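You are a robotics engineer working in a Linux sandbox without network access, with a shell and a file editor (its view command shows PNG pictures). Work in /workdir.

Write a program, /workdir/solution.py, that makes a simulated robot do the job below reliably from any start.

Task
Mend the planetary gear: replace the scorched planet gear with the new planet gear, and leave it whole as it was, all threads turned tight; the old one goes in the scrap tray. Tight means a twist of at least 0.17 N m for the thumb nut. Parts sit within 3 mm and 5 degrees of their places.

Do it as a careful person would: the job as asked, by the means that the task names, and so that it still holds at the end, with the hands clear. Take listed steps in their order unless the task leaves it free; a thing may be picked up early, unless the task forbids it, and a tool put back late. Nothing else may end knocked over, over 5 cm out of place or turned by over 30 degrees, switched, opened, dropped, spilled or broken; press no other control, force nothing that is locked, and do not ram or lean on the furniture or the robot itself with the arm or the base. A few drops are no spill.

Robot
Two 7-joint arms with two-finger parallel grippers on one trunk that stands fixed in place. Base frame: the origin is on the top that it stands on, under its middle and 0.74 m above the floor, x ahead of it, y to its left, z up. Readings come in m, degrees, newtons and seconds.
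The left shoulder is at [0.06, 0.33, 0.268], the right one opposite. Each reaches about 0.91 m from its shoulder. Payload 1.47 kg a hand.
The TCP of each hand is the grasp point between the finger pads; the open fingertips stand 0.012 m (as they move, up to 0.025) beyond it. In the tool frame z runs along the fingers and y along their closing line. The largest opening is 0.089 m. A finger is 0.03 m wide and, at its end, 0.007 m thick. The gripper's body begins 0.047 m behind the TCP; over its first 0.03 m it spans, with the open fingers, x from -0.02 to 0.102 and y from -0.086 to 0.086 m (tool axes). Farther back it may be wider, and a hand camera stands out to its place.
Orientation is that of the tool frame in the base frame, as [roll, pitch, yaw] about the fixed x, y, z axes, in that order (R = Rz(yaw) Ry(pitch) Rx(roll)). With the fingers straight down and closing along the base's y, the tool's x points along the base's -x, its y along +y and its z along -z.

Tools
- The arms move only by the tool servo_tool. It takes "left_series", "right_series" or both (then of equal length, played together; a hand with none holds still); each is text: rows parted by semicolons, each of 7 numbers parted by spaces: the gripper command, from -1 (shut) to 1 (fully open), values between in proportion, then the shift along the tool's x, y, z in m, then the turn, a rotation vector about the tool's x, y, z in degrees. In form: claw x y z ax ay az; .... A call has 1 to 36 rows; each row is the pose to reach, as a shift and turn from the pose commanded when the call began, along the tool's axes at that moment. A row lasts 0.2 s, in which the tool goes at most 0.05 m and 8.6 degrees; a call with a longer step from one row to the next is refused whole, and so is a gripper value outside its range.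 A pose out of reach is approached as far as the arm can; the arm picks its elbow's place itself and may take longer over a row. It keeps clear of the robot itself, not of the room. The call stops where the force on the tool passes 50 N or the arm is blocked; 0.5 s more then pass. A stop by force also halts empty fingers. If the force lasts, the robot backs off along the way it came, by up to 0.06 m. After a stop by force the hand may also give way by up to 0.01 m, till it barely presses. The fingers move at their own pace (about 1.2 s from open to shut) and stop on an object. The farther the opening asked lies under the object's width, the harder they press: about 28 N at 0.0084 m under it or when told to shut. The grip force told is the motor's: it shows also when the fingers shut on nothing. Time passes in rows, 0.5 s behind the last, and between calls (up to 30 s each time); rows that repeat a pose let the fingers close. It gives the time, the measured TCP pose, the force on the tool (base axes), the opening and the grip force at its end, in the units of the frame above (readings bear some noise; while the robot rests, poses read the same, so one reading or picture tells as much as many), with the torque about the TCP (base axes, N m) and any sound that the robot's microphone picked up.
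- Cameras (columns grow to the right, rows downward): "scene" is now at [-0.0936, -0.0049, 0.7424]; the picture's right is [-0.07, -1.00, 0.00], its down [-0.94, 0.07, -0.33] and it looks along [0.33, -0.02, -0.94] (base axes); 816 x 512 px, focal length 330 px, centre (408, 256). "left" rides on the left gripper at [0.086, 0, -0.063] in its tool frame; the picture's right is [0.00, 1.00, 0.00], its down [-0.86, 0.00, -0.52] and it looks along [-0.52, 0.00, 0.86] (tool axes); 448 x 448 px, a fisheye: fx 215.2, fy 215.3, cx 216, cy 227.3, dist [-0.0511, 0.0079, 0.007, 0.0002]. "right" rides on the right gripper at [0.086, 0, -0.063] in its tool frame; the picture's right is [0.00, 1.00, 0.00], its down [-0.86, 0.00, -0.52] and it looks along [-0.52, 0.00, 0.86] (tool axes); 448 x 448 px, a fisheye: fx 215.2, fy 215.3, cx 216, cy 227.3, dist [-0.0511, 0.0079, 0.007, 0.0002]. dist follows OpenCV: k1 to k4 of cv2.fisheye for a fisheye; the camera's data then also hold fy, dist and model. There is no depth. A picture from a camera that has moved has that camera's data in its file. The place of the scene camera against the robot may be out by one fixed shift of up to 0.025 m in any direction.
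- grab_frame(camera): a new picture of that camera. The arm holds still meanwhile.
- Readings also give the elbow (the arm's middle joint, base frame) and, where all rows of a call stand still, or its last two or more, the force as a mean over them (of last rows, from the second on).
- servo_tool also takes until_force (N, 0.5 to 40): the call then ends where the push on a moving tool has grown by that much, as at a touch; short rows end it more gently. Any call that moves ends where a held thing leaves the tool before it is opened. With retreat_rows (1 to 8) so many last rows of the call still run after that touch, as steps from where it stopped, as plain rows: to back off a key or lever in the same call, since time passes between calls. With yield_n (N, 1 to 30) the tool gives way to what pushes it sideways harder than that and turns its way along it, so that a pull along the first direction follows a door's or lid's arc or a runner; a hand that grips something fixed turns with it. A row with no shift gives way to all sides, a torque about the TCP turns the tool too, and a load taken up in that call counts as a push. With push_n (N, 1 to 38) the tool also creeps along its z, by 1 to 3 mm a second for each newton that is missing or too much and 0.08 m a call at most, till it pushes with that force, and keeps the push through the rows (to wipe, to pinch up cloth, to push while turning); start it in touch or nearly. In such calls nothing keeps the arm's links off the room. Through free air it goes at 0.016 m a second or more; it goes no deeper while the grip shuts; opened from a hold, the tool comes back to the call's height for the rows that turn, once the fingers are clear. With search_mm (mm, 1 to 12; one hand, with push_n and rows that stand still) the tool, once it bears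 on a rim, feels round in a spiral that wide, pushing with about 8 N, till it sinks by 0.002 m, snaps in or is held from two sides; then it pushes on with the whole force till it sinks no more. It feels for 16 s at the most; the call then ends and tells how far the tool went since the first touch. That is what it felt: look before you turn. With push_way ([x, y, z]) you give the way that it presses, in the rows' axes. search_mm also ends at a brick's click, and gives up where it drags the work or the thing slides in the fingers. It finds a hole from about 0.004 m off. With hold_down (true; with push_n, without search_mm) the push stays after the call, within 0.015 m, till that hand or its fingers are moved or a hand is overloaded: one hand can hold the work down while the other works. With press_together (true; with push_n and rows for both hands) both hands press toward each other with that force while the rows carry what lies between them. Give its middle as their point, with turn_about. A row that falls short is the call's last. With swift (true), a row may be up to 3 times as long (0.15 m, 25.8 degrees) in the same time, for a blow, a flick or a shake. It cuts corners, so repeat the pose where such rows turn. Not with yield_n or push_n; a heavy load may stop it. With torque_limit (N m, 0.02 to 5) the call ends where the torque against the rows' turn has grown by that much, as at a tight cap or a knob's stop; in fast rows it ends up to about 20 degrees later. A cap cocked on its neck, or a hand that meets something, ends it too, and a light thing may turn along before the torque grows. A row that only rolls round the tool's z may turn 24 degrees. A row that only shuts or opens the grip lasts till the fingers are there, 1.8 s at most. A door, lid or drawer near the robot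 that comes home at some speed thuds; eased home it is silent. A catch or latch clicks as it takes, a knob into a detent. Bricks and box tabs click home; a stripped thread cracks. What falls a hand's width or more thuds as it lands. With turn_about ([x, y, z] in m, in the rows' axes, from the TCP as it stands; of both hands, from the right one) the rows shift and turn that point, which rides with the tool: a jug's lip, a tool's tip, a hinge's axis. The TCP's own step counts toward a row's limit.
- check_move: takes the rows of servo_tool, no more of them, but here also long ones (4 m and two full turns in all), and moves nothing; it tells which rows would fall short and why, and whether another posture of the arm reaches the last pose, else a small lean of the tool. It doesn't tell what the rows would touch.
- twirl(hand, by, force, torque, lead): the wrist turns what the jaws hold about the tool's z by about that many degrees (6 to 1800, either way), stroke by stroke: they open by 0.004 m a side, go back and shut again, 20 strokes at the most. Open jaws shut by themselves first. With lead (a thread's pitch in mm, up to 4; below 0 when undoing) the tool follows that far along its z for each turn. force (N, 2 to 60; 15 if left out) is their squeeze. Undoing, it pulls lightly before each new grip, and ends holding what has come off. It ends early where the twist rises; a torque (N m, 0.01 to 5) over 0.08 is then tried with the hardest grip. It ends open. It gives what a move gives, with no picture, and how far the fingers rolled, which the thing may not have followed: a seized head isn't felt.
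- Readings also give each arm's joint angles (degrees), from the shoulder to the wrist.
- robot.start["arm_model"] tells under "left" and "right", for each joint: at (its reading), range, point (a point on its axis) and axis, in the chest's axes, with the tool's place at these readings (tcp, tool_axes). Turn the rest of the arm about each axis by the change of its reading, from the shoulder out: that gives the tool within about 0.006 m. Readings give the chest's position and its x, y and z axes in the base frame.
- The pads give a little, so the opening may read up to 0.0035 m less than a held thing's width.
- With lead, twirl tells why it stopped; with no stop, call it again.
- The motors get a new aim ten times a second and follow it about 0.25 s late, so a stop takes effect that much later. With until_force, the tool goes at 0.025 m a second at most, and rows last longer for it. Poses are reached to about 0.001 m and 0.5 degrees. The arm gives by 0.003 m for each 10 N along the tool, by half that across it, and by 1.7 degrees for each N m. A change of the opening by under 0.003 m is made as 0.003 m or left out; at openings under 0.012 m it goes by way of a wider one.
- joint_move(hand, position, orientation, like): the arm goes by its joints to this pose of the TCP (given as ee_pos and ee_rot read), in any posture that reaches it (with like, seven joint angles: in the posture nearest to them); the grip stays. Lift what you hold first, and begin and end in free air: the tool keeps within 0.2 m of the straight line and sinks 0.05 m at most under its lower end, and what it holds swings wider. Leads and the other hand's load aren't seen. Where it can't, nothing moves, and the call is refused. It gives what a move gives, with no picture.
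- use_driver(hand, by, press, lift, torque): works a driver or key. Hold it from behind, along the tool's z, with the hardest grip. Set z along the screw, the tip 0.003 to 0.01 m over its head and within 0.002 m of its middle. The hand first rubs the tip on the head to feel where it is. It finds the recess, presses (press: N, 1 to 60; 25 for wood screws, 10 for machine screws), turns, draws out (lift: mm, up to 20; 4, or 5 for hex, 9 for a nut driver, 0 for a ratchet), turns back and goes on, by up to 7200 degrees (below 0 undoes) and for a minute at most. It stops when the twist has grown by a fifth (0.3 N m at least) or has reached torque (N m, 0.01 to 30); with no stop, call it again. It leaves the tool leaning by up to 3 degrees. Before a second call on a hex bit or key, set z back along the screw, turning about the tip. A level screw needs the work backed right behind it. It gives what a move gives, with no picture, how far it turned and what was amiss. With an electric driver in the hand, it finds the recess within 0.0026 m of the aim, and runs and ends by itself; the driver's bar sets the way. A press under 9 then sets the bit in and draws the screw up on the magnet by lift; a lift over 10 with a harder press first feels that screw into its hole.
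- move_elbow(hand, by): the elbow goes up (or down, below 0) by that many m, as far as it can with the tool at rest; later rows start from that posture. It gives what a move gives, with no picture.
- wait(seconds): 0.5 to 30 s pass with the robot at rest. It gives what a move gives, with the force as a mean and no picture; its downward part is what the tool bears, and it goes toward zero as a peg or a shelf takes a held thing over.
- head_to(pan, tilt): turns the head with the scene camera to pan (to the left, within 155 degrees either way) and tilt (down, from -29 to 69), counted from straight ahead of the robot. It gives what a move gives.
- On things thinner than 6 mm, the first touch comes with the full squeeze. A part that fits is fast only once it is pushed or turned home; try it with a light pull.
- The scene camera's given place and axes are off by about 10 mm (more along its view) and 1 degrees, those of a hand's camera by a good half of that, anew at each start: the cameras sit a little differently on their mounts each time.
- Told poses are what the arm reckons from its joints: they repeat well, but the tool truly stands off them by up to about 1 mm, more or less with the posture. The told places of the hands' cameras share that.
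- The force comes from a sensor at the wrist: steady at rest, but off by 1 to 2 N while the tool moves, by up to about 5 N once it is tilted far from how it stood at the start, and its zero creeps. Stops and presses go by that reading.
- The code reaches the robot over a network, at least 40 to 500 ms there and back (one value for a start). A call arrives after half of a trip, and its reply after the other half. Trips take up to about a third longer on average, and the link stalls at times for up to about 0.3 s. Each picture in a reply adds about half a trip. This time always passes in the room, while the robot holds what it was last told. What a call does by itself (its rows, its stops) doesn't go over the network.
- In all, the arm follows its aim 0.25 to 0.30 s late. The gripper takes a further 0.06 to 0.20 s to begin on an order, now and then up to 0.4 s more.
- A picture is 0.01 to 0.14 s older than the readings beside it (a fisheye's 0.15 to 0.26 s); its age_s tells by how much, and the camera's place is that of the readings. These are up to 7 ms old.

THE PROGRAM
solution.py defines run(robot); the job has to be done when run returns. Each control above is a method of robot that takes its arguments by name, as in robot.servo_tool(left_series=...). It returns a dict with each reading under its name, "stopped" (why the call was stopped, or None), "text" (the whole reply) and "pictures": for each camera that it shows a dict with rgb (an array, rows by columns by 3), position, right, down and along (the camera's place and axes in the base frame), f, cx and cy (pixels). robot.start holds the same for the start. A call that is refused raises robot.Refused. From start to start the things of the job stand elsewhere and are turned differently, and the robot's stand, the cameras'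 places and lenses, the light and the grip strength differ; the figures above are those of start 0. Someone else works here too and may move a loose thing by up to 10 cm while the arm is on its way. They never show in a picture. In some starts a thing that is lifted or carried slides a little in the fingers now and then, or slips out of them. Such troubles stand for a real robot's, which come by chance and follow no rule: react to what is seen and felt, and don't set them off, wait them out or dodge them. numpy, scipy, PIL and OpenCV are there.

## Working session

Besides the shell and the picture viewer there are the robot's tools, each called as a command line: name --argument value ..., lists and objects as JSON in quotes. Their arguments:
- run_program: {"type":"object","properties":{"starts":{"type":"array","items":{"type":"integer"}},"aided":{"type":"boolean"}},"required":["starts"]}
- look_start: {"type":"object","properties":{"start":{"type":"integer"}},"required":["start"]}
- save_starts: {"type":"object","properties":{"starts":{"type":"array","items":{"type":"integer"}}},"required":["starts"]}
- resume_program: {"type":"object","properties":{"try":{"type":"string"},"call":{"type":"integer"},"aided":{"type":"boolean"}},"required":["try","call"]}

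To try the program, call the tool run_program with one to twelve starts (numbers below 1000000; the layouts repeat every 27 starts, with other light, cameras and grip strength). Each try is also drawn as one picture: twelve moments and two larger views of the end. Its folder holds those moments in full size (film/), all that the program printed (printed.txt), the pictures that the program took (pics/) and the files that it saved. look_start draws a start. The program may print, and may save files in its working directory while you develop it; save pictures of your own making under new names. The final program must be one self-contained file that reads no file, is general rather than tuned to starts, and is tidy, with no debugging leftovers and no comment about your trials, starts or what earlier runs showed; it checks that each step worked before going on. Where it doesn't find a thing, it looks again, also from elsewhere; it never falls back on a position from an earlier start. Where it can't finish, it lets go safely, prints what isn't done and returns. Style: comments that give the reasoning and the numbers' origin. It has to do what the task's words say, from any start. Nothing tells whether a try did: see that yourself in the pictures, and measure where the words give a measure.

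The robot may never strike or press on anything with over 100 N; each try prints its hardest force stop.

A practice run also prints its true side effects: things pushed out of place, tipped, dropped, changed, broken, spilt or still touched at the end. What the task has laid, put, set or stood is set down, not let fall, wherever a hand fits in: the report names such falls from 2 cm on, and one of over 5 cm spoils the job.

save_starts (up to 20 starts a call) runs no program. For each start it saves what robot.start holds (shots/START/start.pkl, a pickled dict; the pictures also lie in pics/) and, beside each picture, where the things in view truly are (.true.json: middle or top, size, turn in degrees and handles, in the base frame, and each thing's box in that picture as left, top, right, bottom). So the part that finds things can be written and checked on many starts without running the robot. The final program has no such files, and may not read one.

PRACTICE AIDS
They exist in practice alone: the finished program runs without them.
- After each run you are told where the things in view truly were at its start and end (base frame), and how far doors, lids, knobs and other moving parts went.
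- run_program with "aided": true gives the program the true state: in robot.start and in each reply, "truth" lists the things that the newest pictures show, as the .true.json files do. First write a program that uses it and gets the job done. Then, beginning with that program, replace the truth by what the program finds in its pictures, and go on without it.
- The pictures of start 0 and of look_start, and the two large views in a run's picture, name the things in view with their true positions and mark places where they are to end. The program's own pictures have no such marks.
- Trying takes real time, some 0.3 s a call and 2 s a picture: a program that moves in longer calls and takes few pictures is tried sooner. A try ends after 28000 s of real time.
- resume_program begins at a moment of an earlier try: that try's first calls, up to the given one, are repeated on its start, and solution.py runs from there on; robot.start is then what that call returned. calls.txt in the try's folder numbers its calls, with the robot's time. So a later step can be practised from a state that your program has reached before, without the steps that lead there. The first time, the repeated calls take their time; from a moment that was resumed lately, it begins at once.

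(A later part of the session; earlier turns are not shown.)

```bash
cd /workdir && cat src/b_vision.py
```

```text
# ---------------------------------------------------------------------------------- seeing

class View:
    """A picture that can be sampled at points of the room.

    mount corrects the told camera: a shift and a rotation vector, both in its own axes.
    mat is the mat's hue in this camera. Colours count from it, which cancels the colour cast.
    """

    def __init__(self, picture, mount=np.zeros(6), mat=None):
        self.picture, self.mat = picture, mat
        self.rgb = picture['rgb'].astype(np.float32)
        self.told_place = np.array(picture['position'], float)
        self.told_axes = np.array([picture[k] for k in ('right', 'down', 'along')], float).T
        self.place, self.axes = self.mounted(mount)
        # A fisheye's corners are black.
        self.clear = ndimage.minimum_filter(cv2.blur(self.rgb.max(-1), (5, 5)), 5) > 7

    def mounted(self, mount):
        return (self.told_place + self.told_axes @ mount[:3],
                self.told_axes @ Rotation.from_rotvec(mount[3:6]).as_matrix())

    def rays(self, xy, z):
        """Directions to the points, in the camera's axes."""
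        z = np.broadcast_to(z, xy.shape[:-1])[..., None]
        return (np.concatenate([xy, z], -1) - self.place) @ self.axes

    def pixels(self, xy, z):
        ray, picture = self.rays(xy, z), self.picture
        if picture.get('model') == 'fisheye':
            off = length(ray[..., :2]) + 1e-12
            angle = np.arctan2(off, ray[..., 2])
            scale = angle * np.polyval([*picture['dist'][::-1], 1], angle ** 2) / off
        else:
            scale = 1 / np.maximum(ray[..., 2], 1e-3)
        focal = [picture['f'], picture.get('fy', picture['f'])]
        return (ray[..., :2] * scale[..., None] * focal + [picture['cx'], picture['cy']]).astype(np.float32)

    def cast(self, points, z):
        """Where the camera's rays through these points meet the level z."""
        rays = points - self.place
        return self.place[:2] + rays[..., :2] * (z - self.place[2]) / rays[..., 2:]

    def hide(self, points):
        """Count what lies behind the hull of these points as unseen."""
        hull = cv2.convexHull(self.pixels(points[:, :2], points[:, 2])).round().astype(np.int32)
        self.clear &= cv2.fillConvexPoly(np.ones(self.clear.shape, np.uint8), hull, 0) > 0

    def sample(self, xy, z):
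        return cv2.remap(self.rgb, self.pixels(xy, z), None, cv2.INTER_CUBIC).clip(0)

    def sees(self, xy, z):
        return cv2.remap(self.clear.astype(np.uint8), self.pixels(xy, z), None, cv2.INTER_NEAREST) > 0

    def learn_mat(self, centre):
        """Take the commonest hue round the gear's base plate (0.09 to its sides) for the mat's."""
        xy = grid(centre, 0.19, 0.003)
        hues = hue(self.sample(xy, 0))[self.sees(xy, 0) & (length(xy - centre) > 0.12)]
        trials = hues[::len(hues) // 200 + 1]
        near = length(trials[:, None] - hues) < 0.05
        self.mat = hues[near[near.sum(1).argmax()]].mean(0)

    def mat_level(self):
        """How bright the mat is over the whole picture."""
        rgb = cv2.resize(self.rgb, None, fx=0.25, fy=0.25, interpolation=cv2.INTER_AREA)
        mat = length(hue(rgb) - self.mat) < 0.12
        return np.median(rgb[..., 1][mat]) if mat.any() else rgb.mean()

    def masks(self, xy, z):
        """What the points of a patch look like.

        Counted from the green mat, whose own hue scatters by 0.04, anything grey lies at about
        (0.24, 0.15), the brown planet at (0.7, -0.25), and red at 0.7 or more with blue above 0.
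        """
        rgb, seen = cv2.GaussianBlur(self.sample(xy, z), (0, 0), 0.7), self.sees(xy, z)
        tint = hue(rgb) - self.mat
        red, blue = tint[..., 0], tint[..., 1]
        mat = seen & (length(tint) < 0.12)
        light = rgb[..., 1] / (np.median(rgb[..., 1][mat]) if mat.mean() > 0.1 else self.mat_level())
        grey = ~mat & (length(tint - [0.24, 0.15]) < 0.22)
        return {'seen': seen, 'mat': mat, 'steel': grey & (light > 0.7), 'white': grey & (light > 0.95),
                'black': grey & (light < 1.05), 'shade': light < 0.6,
                'red': (red > 0.55) & (blue > 0),
                'brown': (red > 0.45) & (red < 1.1) & (blue < 0) & (blue > -0.7)}


def hue(rgb):
    """Red and blue against green, as logarithms; the 8 grey levels tame the grain of dark places."""
    level = np.log(rgb + 8)
    return level[..., [0, 2]] - level[..., [1]]


def blueness(rgb):
    return rgb[..., 2] - rgb[..., 0]


def redness(rgb):
    return rgb[..., 0] - rgb[..., 1]


def darkness(rgb):
    return -rgb.mean(-1)


def stencil(outline, band):
    """A kernel that gives the mean inside an outline less the mean in a band round it.

    outline holds each point's distance from it, below 0 inside.
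    """
    inside, round_it = outline < 0, (outline > band[0]) & (outline < band[1])
    return (inside / inside.sum() - round_it / round_it.sum()).astype(np.float32)


def correlate(image, kernel):
    return cv2.filter2D(image.astype(np.float32), -1, kernel, borderType=cv2.BORDER_CONSTANT)


def edge_points(view, centre, z, radius, slack, signal, angles):
    """Where signal falls most steeply outward, along spokes; and how steeply."""
    step, margin = 0.0002, 10
    reach = round(slack / step) + margin
    radii = radius + np.arange(-reach, reach + 1) * step
    spokes = unit(angles)
    profile = signal(view.sample(centre + spokes[:, None] * radii[:, None], z))
    fall = -ndimage.gaussian_filter1d(profile, 2.5, axis=1, order=1)
    rows, peak = np.arange(len(spokes)), fall[:, margin:-margin].argmax(1) + margin
    before, top, after = (fall[rows, peak + k] for k in (-1, 0, 1))
    between = np.clip(0.5 * (after - before) / (2 * top - before - after + 1e-9), -1, 1)
    return centre + spokes * (radii[peak] + step * between)[:, None], top


def fit_circle(view, centre, z, radius, signal, angles=np.arange(0, 360, 6)):
    """Centre, radius and scatter of a round edge that lies within 2 mm of the guess."""
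    design = np.c_[unit(angles), np.ones(len(angles))]
    for slack in (0.002, 0.0014, 0.001):
        points, steep = edge_points(view, centre, z, radius, slack, signal, angles)
        radii, miss = length(points - centre), np.zeros(len(angles))
        for _ in range(5):
            weight = np.clip(steep / (np.median(steep) + 1e-9), 0.01, 1) / np.hypot(1, miss / 0.0003)
            fit = np.linalg.lstsq(design * weight[:, None], radii * weight, rcond=None)[0]
            miss = radii - design @ fit
        centre, radius = centre + fit[:2], max(fit[2], 0.002)
    return centre, radius, np.median(abs(miss))


def phase(values, angles, order):
    """Azimuth of one of `order` evenly spaced peaks, and their strength against the values' spread."""
    wave = np.mean((values - values.mean()) * np.exp(1j * order * np.radians(angles)))
    return np.degrees(np.angle(wave)) / order, abs(wave) / (values.std() + 1e-9)


def round_trip(view, centre, z, radii):
    """Azimuths, and the colour there averaged over the radii."""
    angles = np.arange(0, 360, 0.5)
    return angles, view.sample(centre + unit(angles)[:, None] * np.linspace(*radii, 6)[:, None], z).mean(1)


def find_ring(view, near, within):
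    """Centre and apparent radius of the blue ring gear, or None."""
    step = 0.001 if within < 0.1 else 0.002
    xy = grid(near, within + 0.1, step)
    rgb = view.sample(xy, RING_TOP)
    blue = blueness(rgb) / (rgb.mean(-1) + 20)
    radii, best = length(grid((0, 0), 0.095, step)), (0.25, None)
    # An uncalibrated camera's height is out by up to 7 %, and the ring's size with it.
    for radius in RING_RADIUS + np.arange(-0.006, 0.007, 0.003):
        score = correlate(blue, stencil(np.where(radii < radius - 0.007, 1, radii - radius), (0.002, 0.008)))
        score[length(xy - near) > within] = 0
        if score.max() > best[0]:
            best = score.max(), (xy.reshape(-1, 2)[score.argmax()], radius)
    return best[1]


def fit_mount(pictures, near):
    """The hand camera's mount and the ring's centre, from pictures of the ring at varied poses."""
    fit = np.array([0, 0, 0, 0, 0, 0, *near, RING_RADIUS])
    angles = np.arange(0, 360, 2)
    for first in (True, False, False):
        sightings = []
        for picture in pictures:
            view = View(picture, fit[:6])
            ring = find_ring(view, near, 0.03) if first else (fit[6:8], fit[8])
            if ring is None:
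                continue
            points, steep = edge_points(view, ring[0], RING_TOP, ring[1], 0.003 if first else 0.0015,
                                        blueness, angles)
            # Where the ring's outer wall faces the camera, it would be taken for the top's edge.
            sheer = ((view.place[:2] - points) * unit(angles)).sum(1) < 0
            sightings.append((view, view.rays(points[sheer & (steep > 0.5 * np.percentile(steep, 70))], RING_TOP)))
        if len(sightings) < 5:
            raise Trouble('the hand camera does not see the ring gear')

        def misses(guess):
            parts = []
            for view, rays in sightings:
                place, axes = view.mounted(guess)
                rays = rays @ axes.T
                points = place[:2] + rays[:, :2] * (RING_TOP - place[2]) / rays[:, 2:]
                parts.append((length(points - guess[6:8]) - guess[8]) / 0.0003)
            # The told spread of the mount keeps the fit from wandering where pictures say little.
            return np.concatenate(parts + [guess[:3] / 0.003, guess[3:6] / 0.005,
                                           (guess[8:] - RING_RADIUS) / 0.00005])

        fit = least_squares(misses, fit, loss='soft_l1', x_scale='jac').x
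    if np.median(abs(misses(fit))) > 1.5:
        raise Trouble('the pictures of the ring gear do not agree')
    return fit[:6], fit[6:8]


def find_top(view, kind, near, foot, within=0.004):
    """The middle of a part's top face, to about 0.2 mm, or None if no such face is there."""
    z = foot + kind.height
    if kind.bore:
        step = 0.0004
        xy = grid(near, within + kind.bore + 0.004, step)
        kernel = stencil(length(grid((0, 0), kind.bore + 0.003, step)) - kind.bore, (0.0005, 0.003))
        score = correlate(-np.log(view.sample(xy, z).mean(-1) + 8), kernel)
        score[length(xy - near) > within] = 0
        if score.max() < 0.12:
            return None
        centre, radius, scatter = fit_circle(view, xy.reshape(-1, 2)[score.argmax()], z, kind.bore, darkness)
        fits = abs(radius - kind.bore) < 0.0007 and scatter < 0.0003
    else:
        # Only the rim's far half stands against the background; the near half borders its wall.
        angles = azimuth(near - view.place[:2]) + np.arange(-100, 101, 4)
        spokes, top = unit(angles), kind.radius - 0.001
        trials = grid(near, within, 0.001).reshape(-1, 1, 2)
        inner, outer = (redness(view.sample(trials + spokes * (top + k), z)).mean(1) for k in (-0.001, 0.001))
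        if (inner - outer).max() < 20:
            return None
        centre, radius, scatter = fit_circle(view, trials[(inner - outer).argmax(), 0], z, top, redness, angles)
        fits = abs(radius - top) < 0.0015 and scatter < 0.0004
    return centre if fits else None


def find_turn(view, kind, centre, foot):
    """Azimuth of a planet's tooth or of a carrier's arm; 0 for a round part; None if they lack."""
    if kind in (NEW, OLD):
        angles, rgb = round_trip(view, centre, foot + TOOTH_TOP, (0.0215, 0.024))
        turn, strength = phase(rgb[:, 0], angles, TEETH)
        return turn if strength > 0.25 else None
    if kind is not CARRIER:
        return 0.0
    # The carrier mirrors its surroundings, so its colour says little. But the colour jumps
    # across an arm's edge and not just inside it: three lines are traced, 2.4 mm apart.
    turns, z, lines = np.arange(0, 360, 0.5), foot + kind.waist, []
    for half in ARM_HALF + np.array([-0.0036, -0.0012, 0.0012]):
        side = np.c_[np.linspace(0.02, 0.044, 9), np.full(9, half)]
        line = np.r_[side, side * [1, -1], [STUD_RADIUS, 0] + half * unit(np.arange(-80, 81, 20))]
        lines.append(centre + np.array([turned(line, turn) for turn in turns]))
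    inside, across = length(np.diff([np.log(view.sample(xy, z) + 8) for xy in lines], axis=0)).clip(0, 0.3) / 0.3
    seen = view.sees(lines[2], z).reshape(3, len(turns) // 3, -1)
    score = ((across - inside).reshape(seen.shape) * seen).sum((0, 2)) / (seen.sum((0, 2)) + 3)
    score = ndimage.gaussian_filter1d(score, 2, mode='wrap')
    return turns[score.argmax()] if score.max() > 0.22 else None


def outline(kind, xy, turn):
    """Distance from a part's widest outline, below 0 inside."""
    if kind is not CARRIER:
        return length(xy) - kind.radius
    arms = [turned(xy, -turn - 120 * k) for k in range(3)]
    return np.min([np.hypot(a[..., 0] - a[..., 0].clip(0, STUD_RADIUS), a[..., 1]) for a in arms], 0) - ARM_HALF


def find_shapes(view, kind, near, within, foot=0.0):
    """Places that show a part's colour in its outline, the likeliest first."""
    step = 0.002
    xy = grid(near, within + kind.radius + 0.03, step)
    masks = view.masks(xy, foot + kind.waist)
    patch = grid((0, 0), kind.radius + 0.02, step)
    # The band begins 5 mm out, as the part's wall and hub reach beyond the outline when seen aslant.
    score = np.max([correlate(masks[kind.colour] & masks['seen'], stencil(outline(kind, patch, turn), (0.005, 0.016)))
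                    for turn in (range(0, 120, 8) if kind is CARRIER else [0])], 0)
    score = cv2.GaussianBlur(score, (0, 0), 1)
    # Mat all round tells a part from a picture of one in the leaflet.
    band = (length(patch) > kind.radius + 0.005) & (length(patch) < kind.radius + 0.02)
    on_mat = correlate(masks['mat'], (band / band.sum()).astype(np.float32))
    peaks = ((score == ndimage.maximum_filter(score, 11)) & (score > 0.45) & (on_mat > 0.3)
             & (length(xy - near) < within))
    return list(xy[peaks][np.argsort(-(score + on_mat)[peaks])])


def find_loose(view, kind, near, within, foot=0.0):
    """Middle and turn of each part of a kind that stands upright in view, the nearest first."""
    found = []
    for place in find_shapes(view, kind, near, within, foot):
        centre = find_top(view, kind, place, foot, 0.006)
        if centre is None:
            continue
        # A nut on its head shows a bore as well, but no wide face round it.
        face = centre + unit(np.arange(0, 360, 10))[:, None] * np.linspace(0.007, 0.01, 4)[:, None]
        if kind is NUT and view.masks(face, foot + kind.height)['black'].mean() < 0.8:
            continue
        if (turn := find_turn(view, kind, centre, foot)) is not None:
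            found.append((centre, turn))
    return sorted(found, key=lambda part: length(part[0] - near))


def drum(centres, radius, *levels):
    """Corners of the prism round the circles about these centres."""
    rim = radius * unit(np.arange(0, 360, 20 * len(centres)))
    return np.array([(*xy, z) for z in levels for centre in centres for xy in centre + rim])


@functools.lru_cache
def solid(kind):
    """The corners of a part's convex pieces, counted from its middle."""
    pieces = [drum([0], *piece) for piece in kind.stack]
    if kind is CARRIER:
        pieces += [drum([0, STUD_RADIUS * unit(angle)], ARM_HALF, 0, kind.waist) for angle in (0, 120, 240)]
    return np.array(pieces) - [0, 0, kind.height / 2]


def attitudes(kind, step):
    """The ways a part may lie. On the mat a nut rests on its foot, foot and head, side or head."""
    tilts = (0, 64, 90, 180) if kind is NUT else range(0, 91 if kind is CARRIER else 181, step)
    return [Rotation.from_euler('ZYZ', [way, tilt, spin - way], degrees=True).as_matrix() for tilt in tilts
            for way in np.linspace(0, 360, 1 + int(360 / step * math.sin(math.radians(tilt))), endpoint=False)
            for spin in (range(0, 120, 15) if kind is CARRIER else [0])]


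def match_solid(views, kind, near, reach, trials, barred):
    """The middle and attitude at which a part's outlines cover its colour best, and how well, up to 1.

    A wide search wants other colours round the outline, or a big patch of the colour would win.
    A narrow one wants the bore's dark mouth as well, as outlines say little about the tilt.
    """
    spacing, step = max(reach / 20, min(reach / 4, 0.002)), max(reach / 25, kind.radius / 20)
    rise = 0 if kind is NUT else min(reach, 0.038)
    spots = grid(near, reach, spacing)
    places = np.concatenate([np.dstack([spots, np.full(spots.shape[:2], z)])
                             for z in near[2] + np.arange(-rise, rise + spacing / 2, spacing)])
    xy, half = grid(near, kind.radius + 0.015 + 1.5 * reach, step), round((kind.radius + 0.016) / step)

    def shadow(view, pieces):
        image = np.zeros((2 * half + 1,) * 2, np.uint8)
        for piece in (view.cast(near + pieces, near[2]) - near[:2]) / step + half:
            cv2.fillConvexPoly(image, cv2.convexHull((8 * piece[:, ::-1]).astype(np.int32)), 1, shift=3)
        return image

    sights = []
    for view in views:
        masks = view.masks(xy, near[2])
        # Low down, a nut's wall mirrors the mat and is only told by being dark.
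        colour = masks[kind.colour] | masks['shade'] & (kind is NUT)
        cells = ((view.cast(places, near[2]) - xy[0, 0]) / step)[..., ::-1].astype(np.float32)
        sights.append((view, (2. * colour - 1) * masks['seen'], np.log(view.sample(xy, near[2]).mean(-1) + 8), cells))
    pieces, off_limits, best = solid(kind), barred(places), (-np.inf, near, trials[0], -1)
    for axes in trials:
        points, fill, bore, area = pieces @ axes.T, 0, 0, 0
        for view, colour, brightness, cells in sights:
            shape = shadow(view, points)
            kernel, area = shape.astype(np.float32), area + shape.sum()
            if reach > 0.02:
                band = ndimage.binary_dilation(shape, iterations=round(0.009 / step)) & ~ndimage.binary_dilation(shape)
                kernel -= band * (shape.sum() / band.sum())
            elif kind.bore:
                level = np.sign(axes[:, 2] @ (view.place - near)) * kind.height / 2
                mouth, face = (shadow(view, [drum([0], radius, level) @ axes.T])
                               for radius in (kind.bore, kind.bore + 0.0035))
                contrast = correlate(brightness, (face - mouth) / max((face - mouth).sum(), 1) - mouth / mouth.sum())
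                bore += 6 * mouth.sum() * cv2.remap(contrast.clip(max=0.7), cells, None, cv2.INTER_LINEAR)
            fill += cv2.remap(correlate(colour, kernel), cells, None, cv2.INTER_LINEAR)
        score = np.where(off_limits | (places[..., 2] + points[..., 2].min() < -0.002), -np.inf, fill + bore)
        if score.max() > best[0]:
            best = score.max(), places.reshape(-1, 3)[score.argmax()], axes, fill.flat[score.argmax()] / area
    return best[1:]


def find_lying(views, kind, near, barred):
    """Middle and axes of a part that lies anyhow within 0.08 m, to 3 mm and 10 degrees, or None."""
    middle = np.r_[near, kind.height / 2 if kind is NUT else 0.048]
    middle, axes, contrast = match_solid(views, kind, middle, 0.08, attitudes(kind, 30), barred)
    middle, axes, fill = match_solid(views, kind, middle, 0.012, attitudes(kind, 20), barred)
    for step in (10, 5):
        trials = [Rotation.from_rotvec(step * np.array(by), degrees=True).as_matrix() @ axes
                  for by in itertools.product((-1, 0, 1), repeat=3)]
        middle, axes, fill = match_solid(views, kind, middle, 0.004, trials, barred)
    note('lying', kind.name, middle, axes[:, 2], contrast, fill)
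    # Many a shadow is nearly as black as a nut.
    return (middle, axes) if contrast > (1.1 if kind is NUT else 0.7) and fill > 0.3 else None


def find_tray(view, near, within):
    """Middle and turn of the red tray, or None. What the hand hides counts neither way."""
    step = 0.003
    xy = grid(near, within + 0.1, step)
    # Seen aslant, only the tray's own outline is red both at the rim's height and at the foot's.
    rim, foot = view.masks(xy, TRAY_RIM), view.masks(xy, 0.002)
    seen = rim['seen'] & foot['seen']
    red = seen & rim['red'] & foot['red']
    patch, best = grid((0, 0), 0.095, step), (0.65, None)
    for turn in range(0, 180, 4):
        kernel = stencil((abs(turned(patch, -turn)) - TRAY_HALF).max(-1), (0.001, 0.014))
        inside, round_it = (correlate(red, part) / (correlate(seen, part) + 0.02)
                            for part in (kernel.clip(0), -kernel.clip(max=0)))
        score = (inside - round_it) * (correlate(seen, kernel.clip(0)) > 0.3) * (length(xy - near) < within)
        if score.max() > best[0]:
            best = score.max(), (xy.reshape(-1, 2)[score.argmax()], turn)
    return best[1]


def find_studs(views, centre):
    """Azimuths of the three studs, from the nuts on them; that of the scorched planet comes first."""
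    angles = np.arange(0, 360, 1.0)
    # A nut's bore is a dark spot that stays on the studs' circle, at the nut's height, in every view.
    spot = 0
    for view in views:
        for radius, sign in ((0.0015, -1), (0.0055, 1)):
            points = centre + STUD_RADIUS * unit(angles)[:, None] + radius * unit(np.arange(0, 360, 30))
            spot = spot + sign * np.log(view.sample(points, NUT.seat + NUT.height).mean(-1) + 8).mean(1)
    studs = spot.reshape(3, -1).sum(0).argmax() + np.array([0., 120, 240])
    offsets = [wrap(azimuth(top - centre) - stud) for view in views for stud in studs
               if (top := find_top(view, NUT, centre + STUD_RADIUS * unit(stud), NUT.seat, 0.002)) is not None]
    if len(offsets) < len(views):
        raise Trouble('the thumb nuts are not to be seen')
    studs += np.median(offsets)
    brown = []
    for stud in studs:
        xy = grid(centre + STUD_RADIUS * unit(stud), 0.02, 0.001)
        brown.append(np.mean([view.masks(xy, OLD.seat + TOOTH_TOP)['brown'].mean() for view in views]))
    if max(brown) < 0.08 or max(brown) < 2 * np.median(brown):
        raise Trouble('no planet looks scorched')
    return wrap(np.roll(studs, -np.argmax(brown)))


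def meshing_turn(view, centre, stud):
    """Azimuth that a tooth of the planet on this stud must have to stand in a gap of the ring."""
    angles, rgb = round_trip(view, centre, RING_TOP, (RING_PITCH_RADIUS - 0.0015, RING_PITCH_RADIUS + 0.0015))
    gap = phase(-blueness(rgb), angles, RING_TEETH)[0]
    return stud + (gap - stud) * RING_TEETH / TEETH
```

```bash
cd /workdir && cat src/c_arm.py
```

```text
# ---------------------------------------------------------------------------------- moving

def line(start, goal, step=0.04, turn=8.0):
    """Poses from start to goal, within the servo's 0.05 m and 8.6 degrees a row."""
    way = goal - start
    count = max(1, math.ceil(length(way[:3]) / step), math.ceil(length(way[3:]) / turn))
    return [start + way * k / count for k in range(1, count + 1)]


def through(stops, step=0.04):
    return [at for a, b in zip(stops, stops[1:]) if not np.allclose(a, b) for at in line(a, b, step)]


def roll(start, by):
    """Poses of a pure roll, which may go 24 degrees a row."""
    return line(start, start + TURN * by, turn=23.9)


class Arm:
    """One arm. Rows count from the pose last commanded, so that pose is kept in `aim`."""

    def __init__(self, robot, hand):
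        self.robot, self.hand = robot, hand
        self.side = 1 if hand == 'left' else -1
        self.base = np.array([0.06, 0.33 * self.side])
        self.reply = robot.start
        self.opening = WIDE
        self.mount, self.mat, self.centre = np.zeros(6), None, None
        self.aim, self.samples = self.pose(), 1
        self.lens = (robot.start['pictures'][hand]['position'] - self.aim[:3]) @ tool_axes(self.aim)

    def read(self, name):
        return np.array(self.reply[f'{self.hand}_{name}'], float)

    def pose(self):
        place = self.read('ee_pos')
        axes = Rotation.from_euler('xyz', self.read('ee_rot'), degrees=True).as_matrix()
        yaw, pitch, lean = Rotation.from_matrix(FINGERS_DOWN @ axes).as_euler('ZYX', degrees=True) * [-1, 1, 1]
        # The wrist joint tells in which full turn the yaw lies.
        about = azimuth(place[:2] - self.base) + self.side * self.read('joint angles')[6]
        return np.array([*place, about + wrap(yaw - about), pitch, lean])

    def series(self, rows):
        axes, texts = tool_axes(self.aim), []
        for opening, at in rows:
            turn = Rotation.from_matrix(axes.T @ tool_axes(at)).as_rotvec(degrees=True)
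            numbers = (2 * opening / WIDE - 1, *((at[:3] - self.aim[:3]) @ axes), *turn)
            texts.append(' '.join(f'{n:.5f}' for n in numbers))
        return {f'{self.hand}_series': '; '.join(texts)}

    def play(self, rows, **options):
        """Run (opening, pose) rows; returns why they were stopped, if they were."""
        self.reply = self.robot.servo_tool(**self.series(rows), **options)
        self.opening, goal = rows[-1]
        stopped, at, force = self.reply['stopped'], self.pose(), self.read('ft_force')
        if 'push_n' in options:
            # A push leaves the aim below the tool by the arm's give.
            self.aim = goal + UP * (at[2] - GIVE * force[2] - goal[2])
        elif stopped and options:
            # A touch leaves the aim on the rows' line, as far along as the tool got.
            self.aim = np.where(abs(goal - self.aim) > 1e-5, at, goal)
        elif stopped or length(at[:3] - goal[:3]) > 0.005:
            self.aim, self.samples = at, 1
        else:
            self.aim = goal.copy()
            # Friction leaves each pose up to 0.6 mm off its aim, to either side, so the
            # unloaded poses' running mean is the best guess of what the servo is aiming at.
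            if length(force) < 1.5:
                self.samples = min(self.samples + 1, 8)
                self.aim += (at - goal) / self.samples
        self.check_grip()
        return stopped

    def check_grip(self):
        """Fingers are only ever shut on a part, and the narrowest is 0.0227 wide."""
        if self.opening == SHUT and (self.read('finger_gap') < 0.016 or 'left the tool' in str(self.reply['stopped'])):
            raise Astray('the fingers are empty')

    def follow(self, path, opening=None):
        """Go through free air; a move may fall short without a word, so its end is checked."""
        opening = self.opening if opening is None else opening
        for first in range(0, len(path), 20):
            rows = [(opening, at) for at in path[first:first + 20]]
            stopped = self.play(rows)
            miss = self.pose() - rows[-1][1]
            if stopped or length(miss[:3]) > 0.005 or length(miss[3:]) > 3:
                raise Trouble(stopped or 'the arm fell short of its aim')

    def go(self, goal, step=0.04, opening=None):
        self.follow(line(self.aim, goal, step), opening)

    def rise(self, z, step=0.04):
        self.go(self.aim + UP * (z - self.aim[2]), step)

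    def fingers(self, opening):
        self.play([(opening, self.aim)])
        return float(self.read('finger_gap'))

    def touch(self, z, force, step=0.003):
        """Go straight down or up until `force` is against it, to z at most; returns the height reached."""
        path = line(self.aim, self.aim + UP * (z - self.aim[2]), step)
        self.play([(self.opening, at) for at in path], until_force=force)
        return self.pose()[2]

    def lower(self, z):
        """Go straight down through what should be free air, ready to stop at a touch."""
        if self.aim[2] > z and self.touch(z, 5, 0.005) > z + 0.002:
            raise Trouble('the hand met something on its way down')

    def holds_fast(self):
        """Try what is in the fingers with a light pull. The pads take up some 3 mm before it is felt."""
        aim = self.aim.copy()
        for lift in (0.002, 0.0035, 0.005, 0.0065, 0.008):
            self.play([(SHUT, aim + UP * lift)] * 3)
            if self.read('ft_force')[2] < -4.5:
                note('fast at', lift, self.read('ft_force')[2])
                self.play([(SHUT, aim)])
                return True
        return False

    def settle(self, goal):
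        """Come down onto goal to 0.25 mm. Friction swallows small moves, but its error repeats."""
        aim = goal.copy()
        for _ in range(4):
            self.follow(line(self.aim, aim + UP * 0.008, 0.02) + line(aim + UP * 0.008, aim, 0.004) + [aim])
            miss = goal[:2] - self.pose()[:2]
            if length(miss) < 0.00025:
                break
            aim = self.aim.copy()
            aim[:2] += 0.8 * miss

    def verdict(self, path, opening):
        rows = [(opening, at) for at in path[::-(len(path) // 36 + 1)][::-1]]
        return self.robot.check_move(**self.series(rows))['text']

    def can(self, path):
        return 'every row is in reach' in self.verdict(path, self.opening)

    def route(self, goal, opening, floor, step):
        """A way that keeps above floor(poses) and ends over goal, from where goal can be reached.

        Near the robot's own body the tool may have to turn last, first, or up over the gear.
        """
        start, hub = self.aim, [*self.centre, TRAVEL]
        for via in ([], [np.r_[goal[:3], start[3:]]], [np.r_[start[:3], goal[3:]]],
                    [np.r_[hub, start[3:]], np.r_[hub, goal[3:]]]):
            across = np.array([start, *through([start, *via, goal], step)])
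            across[:, 2] = np.maximum(across[:, 2], ndimage.maximum_filter1d(floor(across), 3))
            path = through([start, *across])
            verdict = self.verdict(path + line(across[-1], goal), opening)
            if 'every row is in reach' in verdict:
                return path
            if 'no clear posture' in verdict:
                break
        return None

    def yaws(self, xy, step=22.5):
        """The yaws that the wrist allows there: 165 degrees to either side of the arm's heading."""
        heading = azimuth(xy[:2] - self.base)
        return [yaw for yaw in np.arange(-270, 271, step) if abs(yaw - heading) < 161]

    def swing(self, goal):
        """Go by the joints, high above the bench, into the plain elbow-up posture."""
        heading = azimuth(goal[:2] - self.base)
        # The robot's search for a way is a matter of chance, so a refusal is not final.
        for _ in range(4):
            with contextlib.suppress(self.robot.Refused):
                self.reply = self.robot.joint_move(
                    hand=self.hand, position=goal[:3].tolist(), orientation=[180, 0, float(wrap(goal[3]))],
                    like=[-self.side * heading, -25, 0, 115, 0, 80, self.side * (goal[3] - heading)])
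                if length(self.pose()[:3] - goal[:3]) < 0.01:
                    self.aim, self.samples = goal.copy(), 4
                    return
        self.aim = self.pose()
        raise Trouble(f'the {self.hand} arm did not swing round')

    def lift_clear(self):
        """Joint moves may sink by 0.05 m, and the leaflet's stand is 0.265 m high."""
        if self.aim[2] < 0.35:
            self.play([(self.opening, at) for at in line(self.aim, pose(self.aim, 0.37, self.aim[3]))])

    def stand_by(self):
        """Out to the arm's own side, clear of the bench and of the scene camera's view."""
        self.lift_clear()
        self.swing(pose(self.base + 0.58 * unit(75 * self.side), 0.38, -75 * self.side))

    def look(self):
        """A picture at rest: it is up to 0.26 s old, and the arm creeps for 0.5 s after a move."""
        self.reply = self.robot.wait(seconds=0.6)
        self.check_grip()
        at, half = self.pose(), self.read('finger_gap') / 2
        picture = self.robot.grab_frame(camera=self.hand)['pictures'][self.hand]
        # The told camera place and the told tool pose disagree by 1 mm; it is the tool that is moved.
        view = View(dict(picture, position=at[:3] + tool_axes(at) @ self.lens), self.mount, self.mat)
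        for side in (-1, 1):
            finger = [(x, side * y, z) for x in (-0.02, 0.02) for z, spread in ((0.027, 0.012), (-0.04, 0.05))
                      for y in (half - 0.002, half + spread)]
            view.hide(at[:3] + np.array(finger) @ tool_axes(at).T)
        view.clear[310:] = False  # rows that the gripper's knuckles and body fill
        return view


class Bench:
    """Where the mat is free, on a grid of 4 mm."""
    STEP = 0.004

    def __init__(self, centre, views):
        self.centre = centre
        self.xy = grid(centre, 0.48, self.STEP)
        self.free = np.zeros(self.xy.shape[:2], bool)
        self.tray = np.zeros_like(self.free)
        for view in views:
            self.add(view)
        # The gear's square plate is turned so that the least mat shows where it would be.
        squares = [abs(turned(self.xy - centre, -turn)).max(-1) - PLATE_HALF for turn in range(90)]
        turn = np.argmin([(0.008 - square[self.free]).clip(0).sum() for square in squares])
        self.corners = centre + math.sqrt(2) * PLATE_HALF * unit(turn + np.arange(45, 360, 90))
        self.off_plate = squares[turn]

    def add(self, view, shift=0.0):
        """Things can hide mat from a camera but never feign it, so mat seen once is free."""
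        masks = view.masks(self.xy + shift, 0)
        self.free |= ndimage.binary_opening(masks['mat'])
        self.tray |= masks['red']

    def renew(self, view, near):
        """Take over what a fresh picture shows near the hand."""
        masks = view.masks(self.xy, 0)
        fresh = masks['seen'] & (length(self.xy - near) < 0.11)
        self.free[fresh] = ~ndimage.binary_opening(~masks['mat'])[fresh]
        self.tray[fresh] = masks['red'][fresh]

    def mark(self, xy, radius, free):
        self.free[(length(self.xy - xy) < radius) & (self.off_plate > 0)] = free

    def lookup(self, values, xy):
        cells = np.round((xy[..., :2] - self.xy[0, 0]) / self.STEP).astype(int).clip(0, len(values) - 1)
        return values[cells[..., 0], cells[..., 1]]

    def heights(self, posts=()):
        """How high things may stand, given (place, radius, top) posts for those that are known.

        What is wide and unknown may be the leaflet's stand, which rises by 1.4 for each 1 of depth.
        """
        unknown = ~(self.free | self.tray | (self.off_plate < 0.015))
        height = np.where(self.free, 0, (1.4 * self.STEP * ndimage.distance_transform_edt(unknown)).clip(PLATE_TOP))
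        height[self.tray & ~self.free] = TRAY_RIM
        for place, radius, top in [(self.centre, RING_RADIUS, RING_TOP), *posts]:
            height[(length(self.xy - place) < radius) & (height < top)] = top
        return height

    def clashes(self, poses, points, heights):
        """For each pose, how deep the tool's points would lie in things at the most."""
        points = np.array([at[:3] + points @ tool_axes(at).T for at in poses])
        there = self.lookup(heights, points)
        return np.where(there > 0, there - points[..., 2], -1).max(1)


def hand_points(opening):
    """The outside of the fingers and of the gripper's body, in the tool's frame."""
    fingers = [(x, side * (opening / 2 + out), z) for x in (-0.015, 0, 0.015) for side in (-1, 1)
               for out, z in ((0.001, FINGERTIP), (0.008, FINGERTIP), (0.022, 0.01), (0.035, -0.005))]
    front = [(x, y, -0.047) for x in np.linspace(-0.03, 0.11, 8) for y in np.linspace(-0.086, 0.086, 9)]
    back = [(x, y, z) for x, z in ((-0.03, -0.08), (-0.05, -0.12)) for y in np.linspace(-0.086, 0.086, 9)]
    return np.array(fingers + front + back)
```

```bash
cd /workdir && sed -n 1,420p src/d_job.py
```

```text
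# ---------------------------------------------------------------------------------- the job

@dataclass
class Part:
    kind: Kind
    stud: float = None        # azimuth of its stud; None for the parts on the sun's shaft
    place: np.ndarray = None  # where it was last known to be loose; None while it is in the gear
    turn: float = 0.0         # azimuth of a tooth or arm; for the wheel, its turn since it came off
    astray: bool = False      # it is somewhere about `place`, and may lie anyhow
    balks: list = field(default_factory=list)  # yaws at which it could not be had since


@dataclass
class Hold:
    """How a part sits in the fingers."""
    part: Part
    hang: float          # its foot below the TCP
    offset: np.ndarray   # its middle from the TCP, in the axes of a tool at yaw 0
    turn: float          # its turn against the tool's yaw
    pitch: float = 0.0   # of the tool, for setting it down

    def tool_pose(self, xy, foot, yaw):
        return pose(xy - turned(self.offset, yaw), foot + self.hang, yaw, self.pitch)

    def points(self):
        """Points all over the part's top and underside, in the tool's frame."""
        kind = self.part.kind
        disc = [self.offset + radius * unit(angle) for radius in np.linspace(0, kind.radius, 5)
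                for angle in range(0, 360, 15)]
        points = [(*xy, z - self.hang) for xy in disc for z in (0, kind.height)]
        return np.array(points) @ tool_axes(pose((0, 0), 0, 0, self.pitch))


def best_grip(part, middle, axes, piece, yaw, pitch):
    """Cost, tool pose and hold for taking a part that lies anyhow by one of its round pieces, or None.

    The fingers close level and across the part's axis, so that the hand rights it by changing its
    pitch, as far as the bench allows; what tilt is left takes another round.
    """
    kind, axis, (radius, bottom, top) = part.kind, axes[:, 2], piece
    skew = abs(axis[:2] @ unit(yaw + 90))
    if skew > 0.2:
        return None
    upright = wrap(pitch + azimuth([axis[2], axis[:2] @ unit(yaw)]))
    end = np.clip(upright, PITCHES[0], PITCHES[-1])
    tool, end_tool = tool_axes(pose((0, 0), 0, yaw, pitch)), tool_axes(pose((0, 0), 0, 0, end))
    # In the tool's axes, from the piece's middle: the part's middle, its body, and the piece's axis.
    centre = (kind.height - bottom - top) / 2 * axis @ tool
    body = centre + np.linspace(solid(kind), np.roll(solid(kind), 9, 1), 5).reshape(-1, 3) @ axes.T @ tool
    spine = np.linspace(-0.5, 0.5, 9)[:, None] * (top - bottom) * axis @ tool
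    hand, ways = hand_points(2 * radius), []
    for x, z in itertools.product((0, -0.008, 0.008), (0.015, 0.018, 0.021, 0.023, 0.026)):
        spot = np.array([x, 0, z])
        at = np.r_[middle - tool @ (spot + centre), yaw, pitch, 0]
        # The pads must bear on 6 mm of the piece, and nothing wider may come between the fingers.
        reach = FINGERTIP - 0.004 * abs(math.sin(math.radians(upright)))
        held = (top - bottom) * np.mean((abs(x + spine[:, 0]) < 0.012) & (z + spine[:, 2] < reach))
        wider = (abs(body[:, 1]) > radius + 0.004) & (abs(x + body[:, 0]) < 0.016) & (z + body[:, 2] < FINGERTIP + 0.001)
        if held > 0.006 and not wider.any() and at[2] + (hand @ tool[2]).min() > 0.002:
            hang = -((spot + body) @ end_tool[2]).min()
            drop = max(-(hand @ end_tool[2]).min() - hang, 0)
            # In m of crowding: 10 degrees of tilt left count as 2 mm, and so does a drop of 4 mm at the end.
            cost = (2e-4 * abs(upright - end) + 0.5 * drop + 0.4 * max(0.011 - held, 0) + 0.1 * abs(x)
                    + 3e-5 * (abs(pitch) + abs(end)) + 0.005 * skew + 1e-5 * abs(yaw)
                    + 0.01 * sum(abs(wrap(yaw - balk)) < 20 for balk in part.balks))
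            ways.append((cost, at, Hold(part, hang + drop, (end_tool @ (spot + centre))[:2] * [1, 0], part.turn - yaw, end)))
    return min(ways, key=lambda way: way[0], default=None)


# Beyond these pitches the hand's body would reach lower than its fingers.
PITCHES = (-25, -12, 0, 12, 25, 38, 50)
# How much wider than a fallen part the fingers open: its place is known to 3 mm.
CLEARANCE = 0.011
# Where to try next when a part bears on a rim: rings of 0.7 and 1.4 mm round the aim.
PROBES = [np.zeros(2)] * 2 + [0.0007 * ring * unit(60 * k / ring) for ring in (1, 2) for k in range(6 * ring)]
# Degrees of one stroke on a nut: six rows of pure roll.
STROKE = 143
ATTEMPTS = 12


class Job:
    def __init__(self, robot):
        self.robot = robot
        self.arms = [Arm(robot, 'left'), Arm(robot, 'right')]
        self.arm = self.bench = self.hold = self.tray = None
        self.wheel, self.carrier, self.old, self.new = Part(WHEEL), Part(CARRIER), Part(OLD), Part(NEW)
        self.nuts = [Part(NUT) for _ in range(3)]
        self.parts = [self.wheel, *self.nuts, self.carrier, self.old, self.new]

    # ------------------------------------------------------------ getting to know the bench

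    def survey(self):
        for arm in self.arms:
            arm.stand_by()
        for pan, tilt in ((0, 69), (0, 50), (40, 60), (-40, 60)):
            self.robot.head_to(pan=pan, tilt=tilt)
            self.robot.wait(seconds=0.5)
            scene = View(self.robot.grab_frame(camera='scene')['pictures']['scene'])
            if ring := find_ring(scene, np.array([0.25, 0]), 0.4):
                break
        else:
            raise Trouble('the planetary gear is not to be seen')
        centre = ring[0]
        scene.learn_mat(centre)
        spares, tray = find_shapes(scene, NEW, centre, 0.45), find_tray(scene, centre, 0.45)
        # An arm can't work close to its own base, so the one across from the spare gear begins.
        far_side = spares[0] if spares else tray[0] if tray else centre
        self.bring_in(self.arms[int(far_side[1] > centre[1])], centre)
        views = self.calibrate(centre)

        # The scene camera is out by up to 0.035 m; the ring shows by how much.
        shift = centre - self.arm.centre
        self.bench = Bench(self.arm.centre, views)
        self.bench.add(scene, shift)
        for nut, stud in zip(self.nuts, find_studs(views, self.arm.centre)):
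            nut.stud = stud
        self.old.stud = self.new.stud = self.carrier.turn = self.nuts[0].stud
        # What the scene camera has missed is searched for later, beginning over the gear.
        self.tray = tray[0] - shift if tray else self.arm.centre
        self.new.place = spares[0] - shift if spares else self.arm.centre

    def bring_in(self, arm, centre):
        """Put an arm to work over the gear."""
        if self.arm not in (None, arm):
            self.arm.stand_by()
        self.arm = arm
        arm.lift_clear()
        arm.swing(pose(centre + [0.05, 0], 0.36, 0))
        arm.go(pose(centre, 0.22, 0), opening=WIDE)

    def calibrate(self, centre):
        """Calibrate the hand camera on the ring gear; returns the views taken."""
        arm = self.arm
        views = [arm.look()]
        ring = find_ring(views[0], centre, 0.09)
        if ring is None:
            raise Trouble('the hand camera does not see the ring gear')
        # Rolls show where the tool's axis lies, shifts give the scale and the camera's own roll.
        for shift, z, yaw in (((0, 0), 0.135, 0), ((0, -0.04), 0.135, -65), ((0.04, 0), 0.135, -65),
                              ((0, 0.04), 0.135, -65), ((0, 0.04), 0.135, 0), ((0, 0.04), 0.135, 65),
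                              ((0.04, 0), 0.135, 65), ((0, -0.04), 0.135, 65), ((0, -0.04), 0.135, 0),
                              ((0, 0), 0.112, 0)):
            path = line(arm.aim, pose(ring[0] + shift, z, yaw))
            if arm.can(path):
                arm.follow(path)
                views.append(arm.look())
        arm.rise(TRAVEL)
        arm.mount, arm.centre = fit_mount([view.picture for view in views], ring[0])
        for view in views:
            view.place, view.axes = view.mounted(arm.mount)
        views[0].learn_mat(arm.centre)
        arm.mat = views[0].mat
        for view in views:
            view.mat = arm.mat
        return views

    def seat(self, part):
        return self.arm.centre + (0 if part.stud is None else STUD_RADIUS * unit(part.stud))

    def others(self, part):
        """Kind and middle of each other part whose place is known, the two sound planets included."""
        known = [(NEW, np.r_[self.seat(nut), NEW.seat + NEW.height / 2]) for nut in self.nuts[1:]]
        for other in self.parts:
            if other is not part and not other.astray:
                xy, foot = (self.seat(other), other.kind.seat) if other.place is None else (other.place, 0)
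                known.append((other.kind, np.r_[xy, foot + other.kind.height / 2]))
        return known

    def heights(self, part):
        """The bench's heights, with the shaft, the studs and all parts but this one."""
        posts = [(self.arm.centre, 0.008, SHAFT_TOP)] + [(self.seat(nut), 0.006, STUD_TOP) for nut in self.nuts]
        posts += [(middle[:2], radius + 0.001, middle[2] - kind.height / 2 + top)
                  for kind, middle in self.others(part) for radius, _, top in kind.stack]
        if self.carrier.place is None:
            posts += [(self.arm.centre + out * unit(nut.stud), ARM_HALF + 0.002, CARRIER.seat + CARRIER.waist)
                      for nut in self.nuts for out in (0.025, 0.035, STUD_RADIUS)]
        elif part is not self.carrier:
            posts.append((self.carrier.place, CARRIER.radius, CARRIER.waist))
        return self.bench.heights(posts)

    def room(self, part):
        """How far each place on the bench is from anything but this part."""
        return ndimage.distance_transform_edt(self.heights(part) == 0) * Bench.STEP

    # ------------------------------------------------------------ getting about

    def floor(self, poses):
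        """The TCP's least heights on its way. A load goes as low as it safely can, 6 mm over the
        ring and all that is higher, so that it has not far to fall if it slips."""
        if self.hold is None:
            # A fallen carrier may stand on edge.
            return np.full(len(poses), TRAVEL + 0.035 * self.carrier.astray)
        points = np.r_[hand_points(self.arm.read('finger_gap')), self.hold.points()]
        heights = ndimage.maximum_filter(self.heights(self.hold.part).clip(RING_TOP), 5)
        return np.minimum(poses[:, 2] + self.bench.clashes(poses, points, heights) + 0.006, TRAVEL + 0.02)

    def approach(self, poses, opening=SHUT):
        """Go over the first of these poses that is in reach, and return that pose."""
        for at in poses:
            path = self.arm.route(at, opening, self.floor, 0.04 if self.hold is None else 0.015)
            if path is not None:
                self.arm.follow(path, opening)
                return at
        raise OutOfReach('the arm does not get there')

    def crowding(self, poses, part, opening):
        """For each pose, how far the open hand may reach into things round the part, with 5 mm to spare.

        What comes within 4 and 12 mm of it sideways counts too, but less.
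        """
        heights, points = self.heights(part), hand_points(opening)
        return sum(weight * (self.bench.clashes(poses, points, ndimage.maximum_filter(heights, size)) + 0.005).clip(0)
                   for size, weight in ((1, 0.7), (3, 0.2), (7, 0.1)))

    def ranked(self, poses, part, limit=np.inf):
        """The roomiest poses first, and among equals those with the least yaw."""
        crowding = self.crowding(poses, part, part.kind.opening)
        return [poses[k] for k in np.argsort(crowding + [abs(at[3]) * 1e-5 for at in poses]) if crowding[k] < limit]

    @staticmethod
    def like_yaws(turn, period):
        """The yaws within 120 degrees that differ from turn by whole periods, the least first."""
        return sorted((yaw for yaw in wrap(turn + np.arange(0, 360, period)) if abs(yaw) < 121), key=abs)

    # ------------------------------------------------------------ finding and taking

    def sight(self, view, part, within):
        """The part's middle and turn in this view. Other nuts and the plate's bolts are passed over."""
        others = [p.place for p in self.parts if p is not part and p.kind is part.kind and p.place is not None]
        found = [(centre, turn) for centre, turn in find_loose(view, part.kind, part.place, within)
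                 if all(length(centre - other) > 0.01 for other in others)
                 and self.bench.lookup(self.bench.off_plate, centre) > 0.004]
        return found[0] if found else None

    def search(self, find):
        """Look all round from above until find(view) gives something."""
        for z, shift in ((0.2, 0.05), (0.16, 0.11), (0.3, 0.05)):
            for yaw in (0, 45, 85, -45, -85):
                try:
                    self.approach([pose(self.arm.centre + shift * unit(yaw), z, yaw)], WIDE)
                except OutOfReach:
                    continue
                if found := find(self.arm.look()):
                    return found
        return None

    def stand_over(self, part):
        """Bring the open hand 0.04 m over a loose part and measure it there; returns the grip pose."""
        arm, kind, over = self.arm, part.kind, None
        for _ in range(8):
            if over is None:
                self.bench.mark(part.place, kind.radius + 0.003, True)
                poses = [pose(part.place, kind.hang, yaw) for yaw in arm.yaws(part.place)]
                over = self.approach(self.ranked(poses, part), WIDE)
            view = arm.look()
            self.bench.renew(view, arm.aim[:2])
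            found = self.sight(view, part, 0.13)
            if found is None:
                found, over = self.search(lambda view: self.sight(view, part, 0.35)), None
                if found is None:
                    raise Astray(f'the {kind.name} is not to be seen')
            if length(found[0] - part.place) > 0.012:
                note('moved', kind.name, part.place, found[0])
                self.bench.mark(part.place, kind.radius, True)
                over = None
            part.place = found[0]
            if kind is not WHEEL:
                part.turn = found[1]
            if over is not None:
                over = pose(part.place, kind.hang, over[3])
                if arm.aim[2] < over[2] + 0.045:
                    return over
                arm.go(pose(over, arm.aim[2], over[3]), opening=kind.opening + 0.02)
                arm.lower(over[2] + 0.04)
        raise Trouble(f'the {kind.name} does not stay in its place')

    def close_on(self, kind, width=None, slack=0.003):
        """Shut the fingers; returns the tool's pose."""
        at = self.arm.pose()
        if abs(self.arm.fingers(SHUT) - (width or kind.width)) > slack:
            raise Trouble(f'the fingers did not close on the {kind.name}')
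        return at

    def inspect(self, part, hang):
        """A view, and in it the middle of the part in the hand, from the TCP; None if its top is elsewhere."""
        view, at = self.arm.look(), self.arm.pose()
        top = find_top(view, part.kind, at[:2], at[2] - hang)
        return view, None if top is None else turned(top - at[:2], -at[3])

    def pick_up(self, part):
        """Take a part that stands on the mat."""
        arm, kind = self.arm, part.kind
        over = self.stand_over(part)
        arm.go(pose(over, arm.aim[2], over[3]), opening=kind.opening)
        arm.lower(over[2])
        at = self.close_on(kind)
        # The fingers centre the part along their closing line.
        expected = turned(part.place - at[:2], -at[3]) * [1, 0]
        seen = self.inspect(part, at[2])[1]
        note('picked', kind.name, 'expected', expected, 'seen', seen)
        self.hold = Hold(part, at[2], expected if seen is None else seen, part.turn - at[3])
        self.bench.mark(part.place, kind.radius + 0.006, True)
        arm.rise(at[2] + 0.01, 0.005)

    def take_off(self, part):
        """Lift a part off its stud or shaft; after a slip it may be perched higher than its seat."""
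        arm, kind, seat = self.arm, part.kind, self.seat(part)
        z = kind.seat + kind.hang
        if kind is NUT:
            yaws = [-STROKE / 2]
        elif kind in (OLD, NEW):
            # The fingers close along the ring, where there is room for them.
            yaws = self.like_yaws(part.stud, 180)
        else:
            yaws = self.like_yaws(part.turn, 120) if kind is CARRIER else [0]
        at = self.approach([pose(seat, z, yaw) for yaw in yaws], kind.opening)
        if kind is NUT and not arm.can([at, *roll(at, STROKE)]):
            raise OutOfReach('the wrist has no room to turn the nut')
        arm.settle(at + UP * 0.02)
        if (landed := arm.touch(z, 4, 0.005)) > z + 0.002:
            arm.rise(landed + 0.003)
        at = self.close_on(kind)
        hang = min(at[2] - kind.seat, kind.hang + 0.001)
        seen = self.inspect(part, hang)[1]
        note('gripped', kind.name, 'expected', turned(seat - at[:2], -at[3]), 'seen', seen, 'above', at[2] - z)
        if kind is NUT:
            self.unscrew()
        part.place, part.astray = seat, False
        self.hold = Hold(part, hang, np.zeros(2) if seen is None else seen, part.turn - at[3])
        self.pull_free(hang + 0.006 + (SHAFT_TOP if part.stud is None else STUD_TOP))

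    def pull_free(self, z):
        """Lift the part. Only the wheel is a push fit; anything else that resists is left where it is."""
        part = self.hold.part
        if self.arm.touch(z, 32 if part.kind is WHEEL else 10, 0.004) < z - 0.003:
            self.hold, part.astray = None, True
            raise Trouble(f'the {part.kind.name} sticks')

    def unscrew(self):
        """Turn the nut off stroke by stroke. After each, a light pull tells if it is free."""
        arm = self.arm
        start, rows = arm.aim.copy(), []
        for stroke in range(24):
            begin = start + UP * LEAD * stroke * STROKE / 360
            end = begin + TURN * STROKE
            rows += [(SHUT, at) for at in [begin, *roll(begin, STROKE), end + UP * 0.003, end + UP * 0.003]]
            if stopped := arm.play(rows):
                raise Trouble(stopped)
            if arm.read('ft_force')[2] > -2.5 and not arm.holds_fast():
                note('unscrewed', stroke)
                return
            end = end + UP * LEAD * STROKE / 360
            rows = [(SHUT, end)] + [(NUT.opening, at) for at in [end, *roll(end, -STROKE)]]
        raise Trouble('a thumb nut does not come off')

    def stand_on_mat(self, part):
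        """See that a part stands upright on the mat, wherever it is now."""
        if part.astray:
            self.retrieve(part)
        elif part.place is None:
            self.take_off(part)
        if self.hold is not None:
            self.park()

    # ------------------------------------------------------------ getting back what has gone astray

    def look_round(self, near):
        """Views of a place from three sides; close to the robot's body, from further off."""
        arm, views = self.arm, []
        for yaw in (-80, 0, 80):
            with contextlib.suppress(OutOfReach):
                self.approach([pose(near + share * (arm.centre + [0.05, 0] - near), 0.135, yaw * swing)
                               for share in (0, 0.25, 0.5) for swing in (1, 0.6)], WIDE)
                views.append(arm.look())
                self.bench.renew(views[-1], near)
        for view in views:
            self.bench.add(view)
        return views

    def lie_in(self, views, part, near):
        """The part's middle and axes as these views show them, or None."""
        kind, bench, seat = part.kind, self.bench, self.seat(part)
        if kind is NUT and sum(find_top(view, NUT, seat, NUT.seat + 0.005) is not None for view in views) > 1:
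            return np.r_[seat, NUT.seat + NUT.height / 2], np.eye(3)
        # Things of a like colour say neither yes nor no.
        alike = [solid(other) * 1.1 + middle for other, middle in self.others(part)
                 if other is kind or {other, kind} == {NEW, CARRIER}]
        alike += {NUT: [[drum(bench.corners, 0.002, 0, PLATE_TOP)]],
                  WHEEL: [[drum([self.tray], length(TRAY_HALF), 0, TRAY_RIM)]]}.get(kind, [])
        for view, piece in itertools.product(views, itertools.chain(*alike)):
            view.hide(piece)
        barred = (bench.heights() > 0.05) | (kind is NUT) & (bench.off_plate < 0.005)
        return find_lying(views, kind, near, lambda places: bench.lookup(barred, places)) if len(views) > 1 else None

    def locate(self, part):
        """Find a part however it lies: first where it was last, then all over the mat."""
        last, tiles = part.place, grid(self.arm.centre, 0.3, 0.15).reshape(-1, 2)
        on_mat = self.bench.lookup(ndimage.uniform_filter(1. * self.bench.free, 37), tiles) > 0.15
        tiles = tiles[on_mat | (length(tiles - self.arm.centre) < 0.01)]
        for near in [last, *sorted(tiles, key=lambda tile: length(tile - last))]:
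            lie = self.lie_in(self.look_round(near), part, near)
            if lie and length(lie[0][:2] - near) > 0.04:
                lie = self.lie_in(self.look_round(lie[0][:2]), part, lie[0][:2])
            if lie:
                part.place = lie[0][:2]
                return lie
        raise Lost(f'the {part.kind.name} is nowhere to be seen')

    def grips(self, part, middle, axes):
        """Ways to take a part that lies anyhow, the best first, as (pose, hold, width)."""
        ways = []
        for piece in part.kind.stack:
            width = 2 * piece[0]
            some = [way for yaw in self.arm.yaws(middle, 11.25) for pitch in PITCHES
                    if width > 0.02 and (way := best_grip(part, middle, axes, piece, yaw, pitch))]
            if some:
                crowding = self.crowding([at for _, at, _ in some], part, width + CLEARANCE)
                ways += [(cost + more, at, hold, width) for (cost, at, hold), more in zip(some, crowding)]
        return [way[1:] for way in sorted(ways, key=lambda way: way[0])]
```

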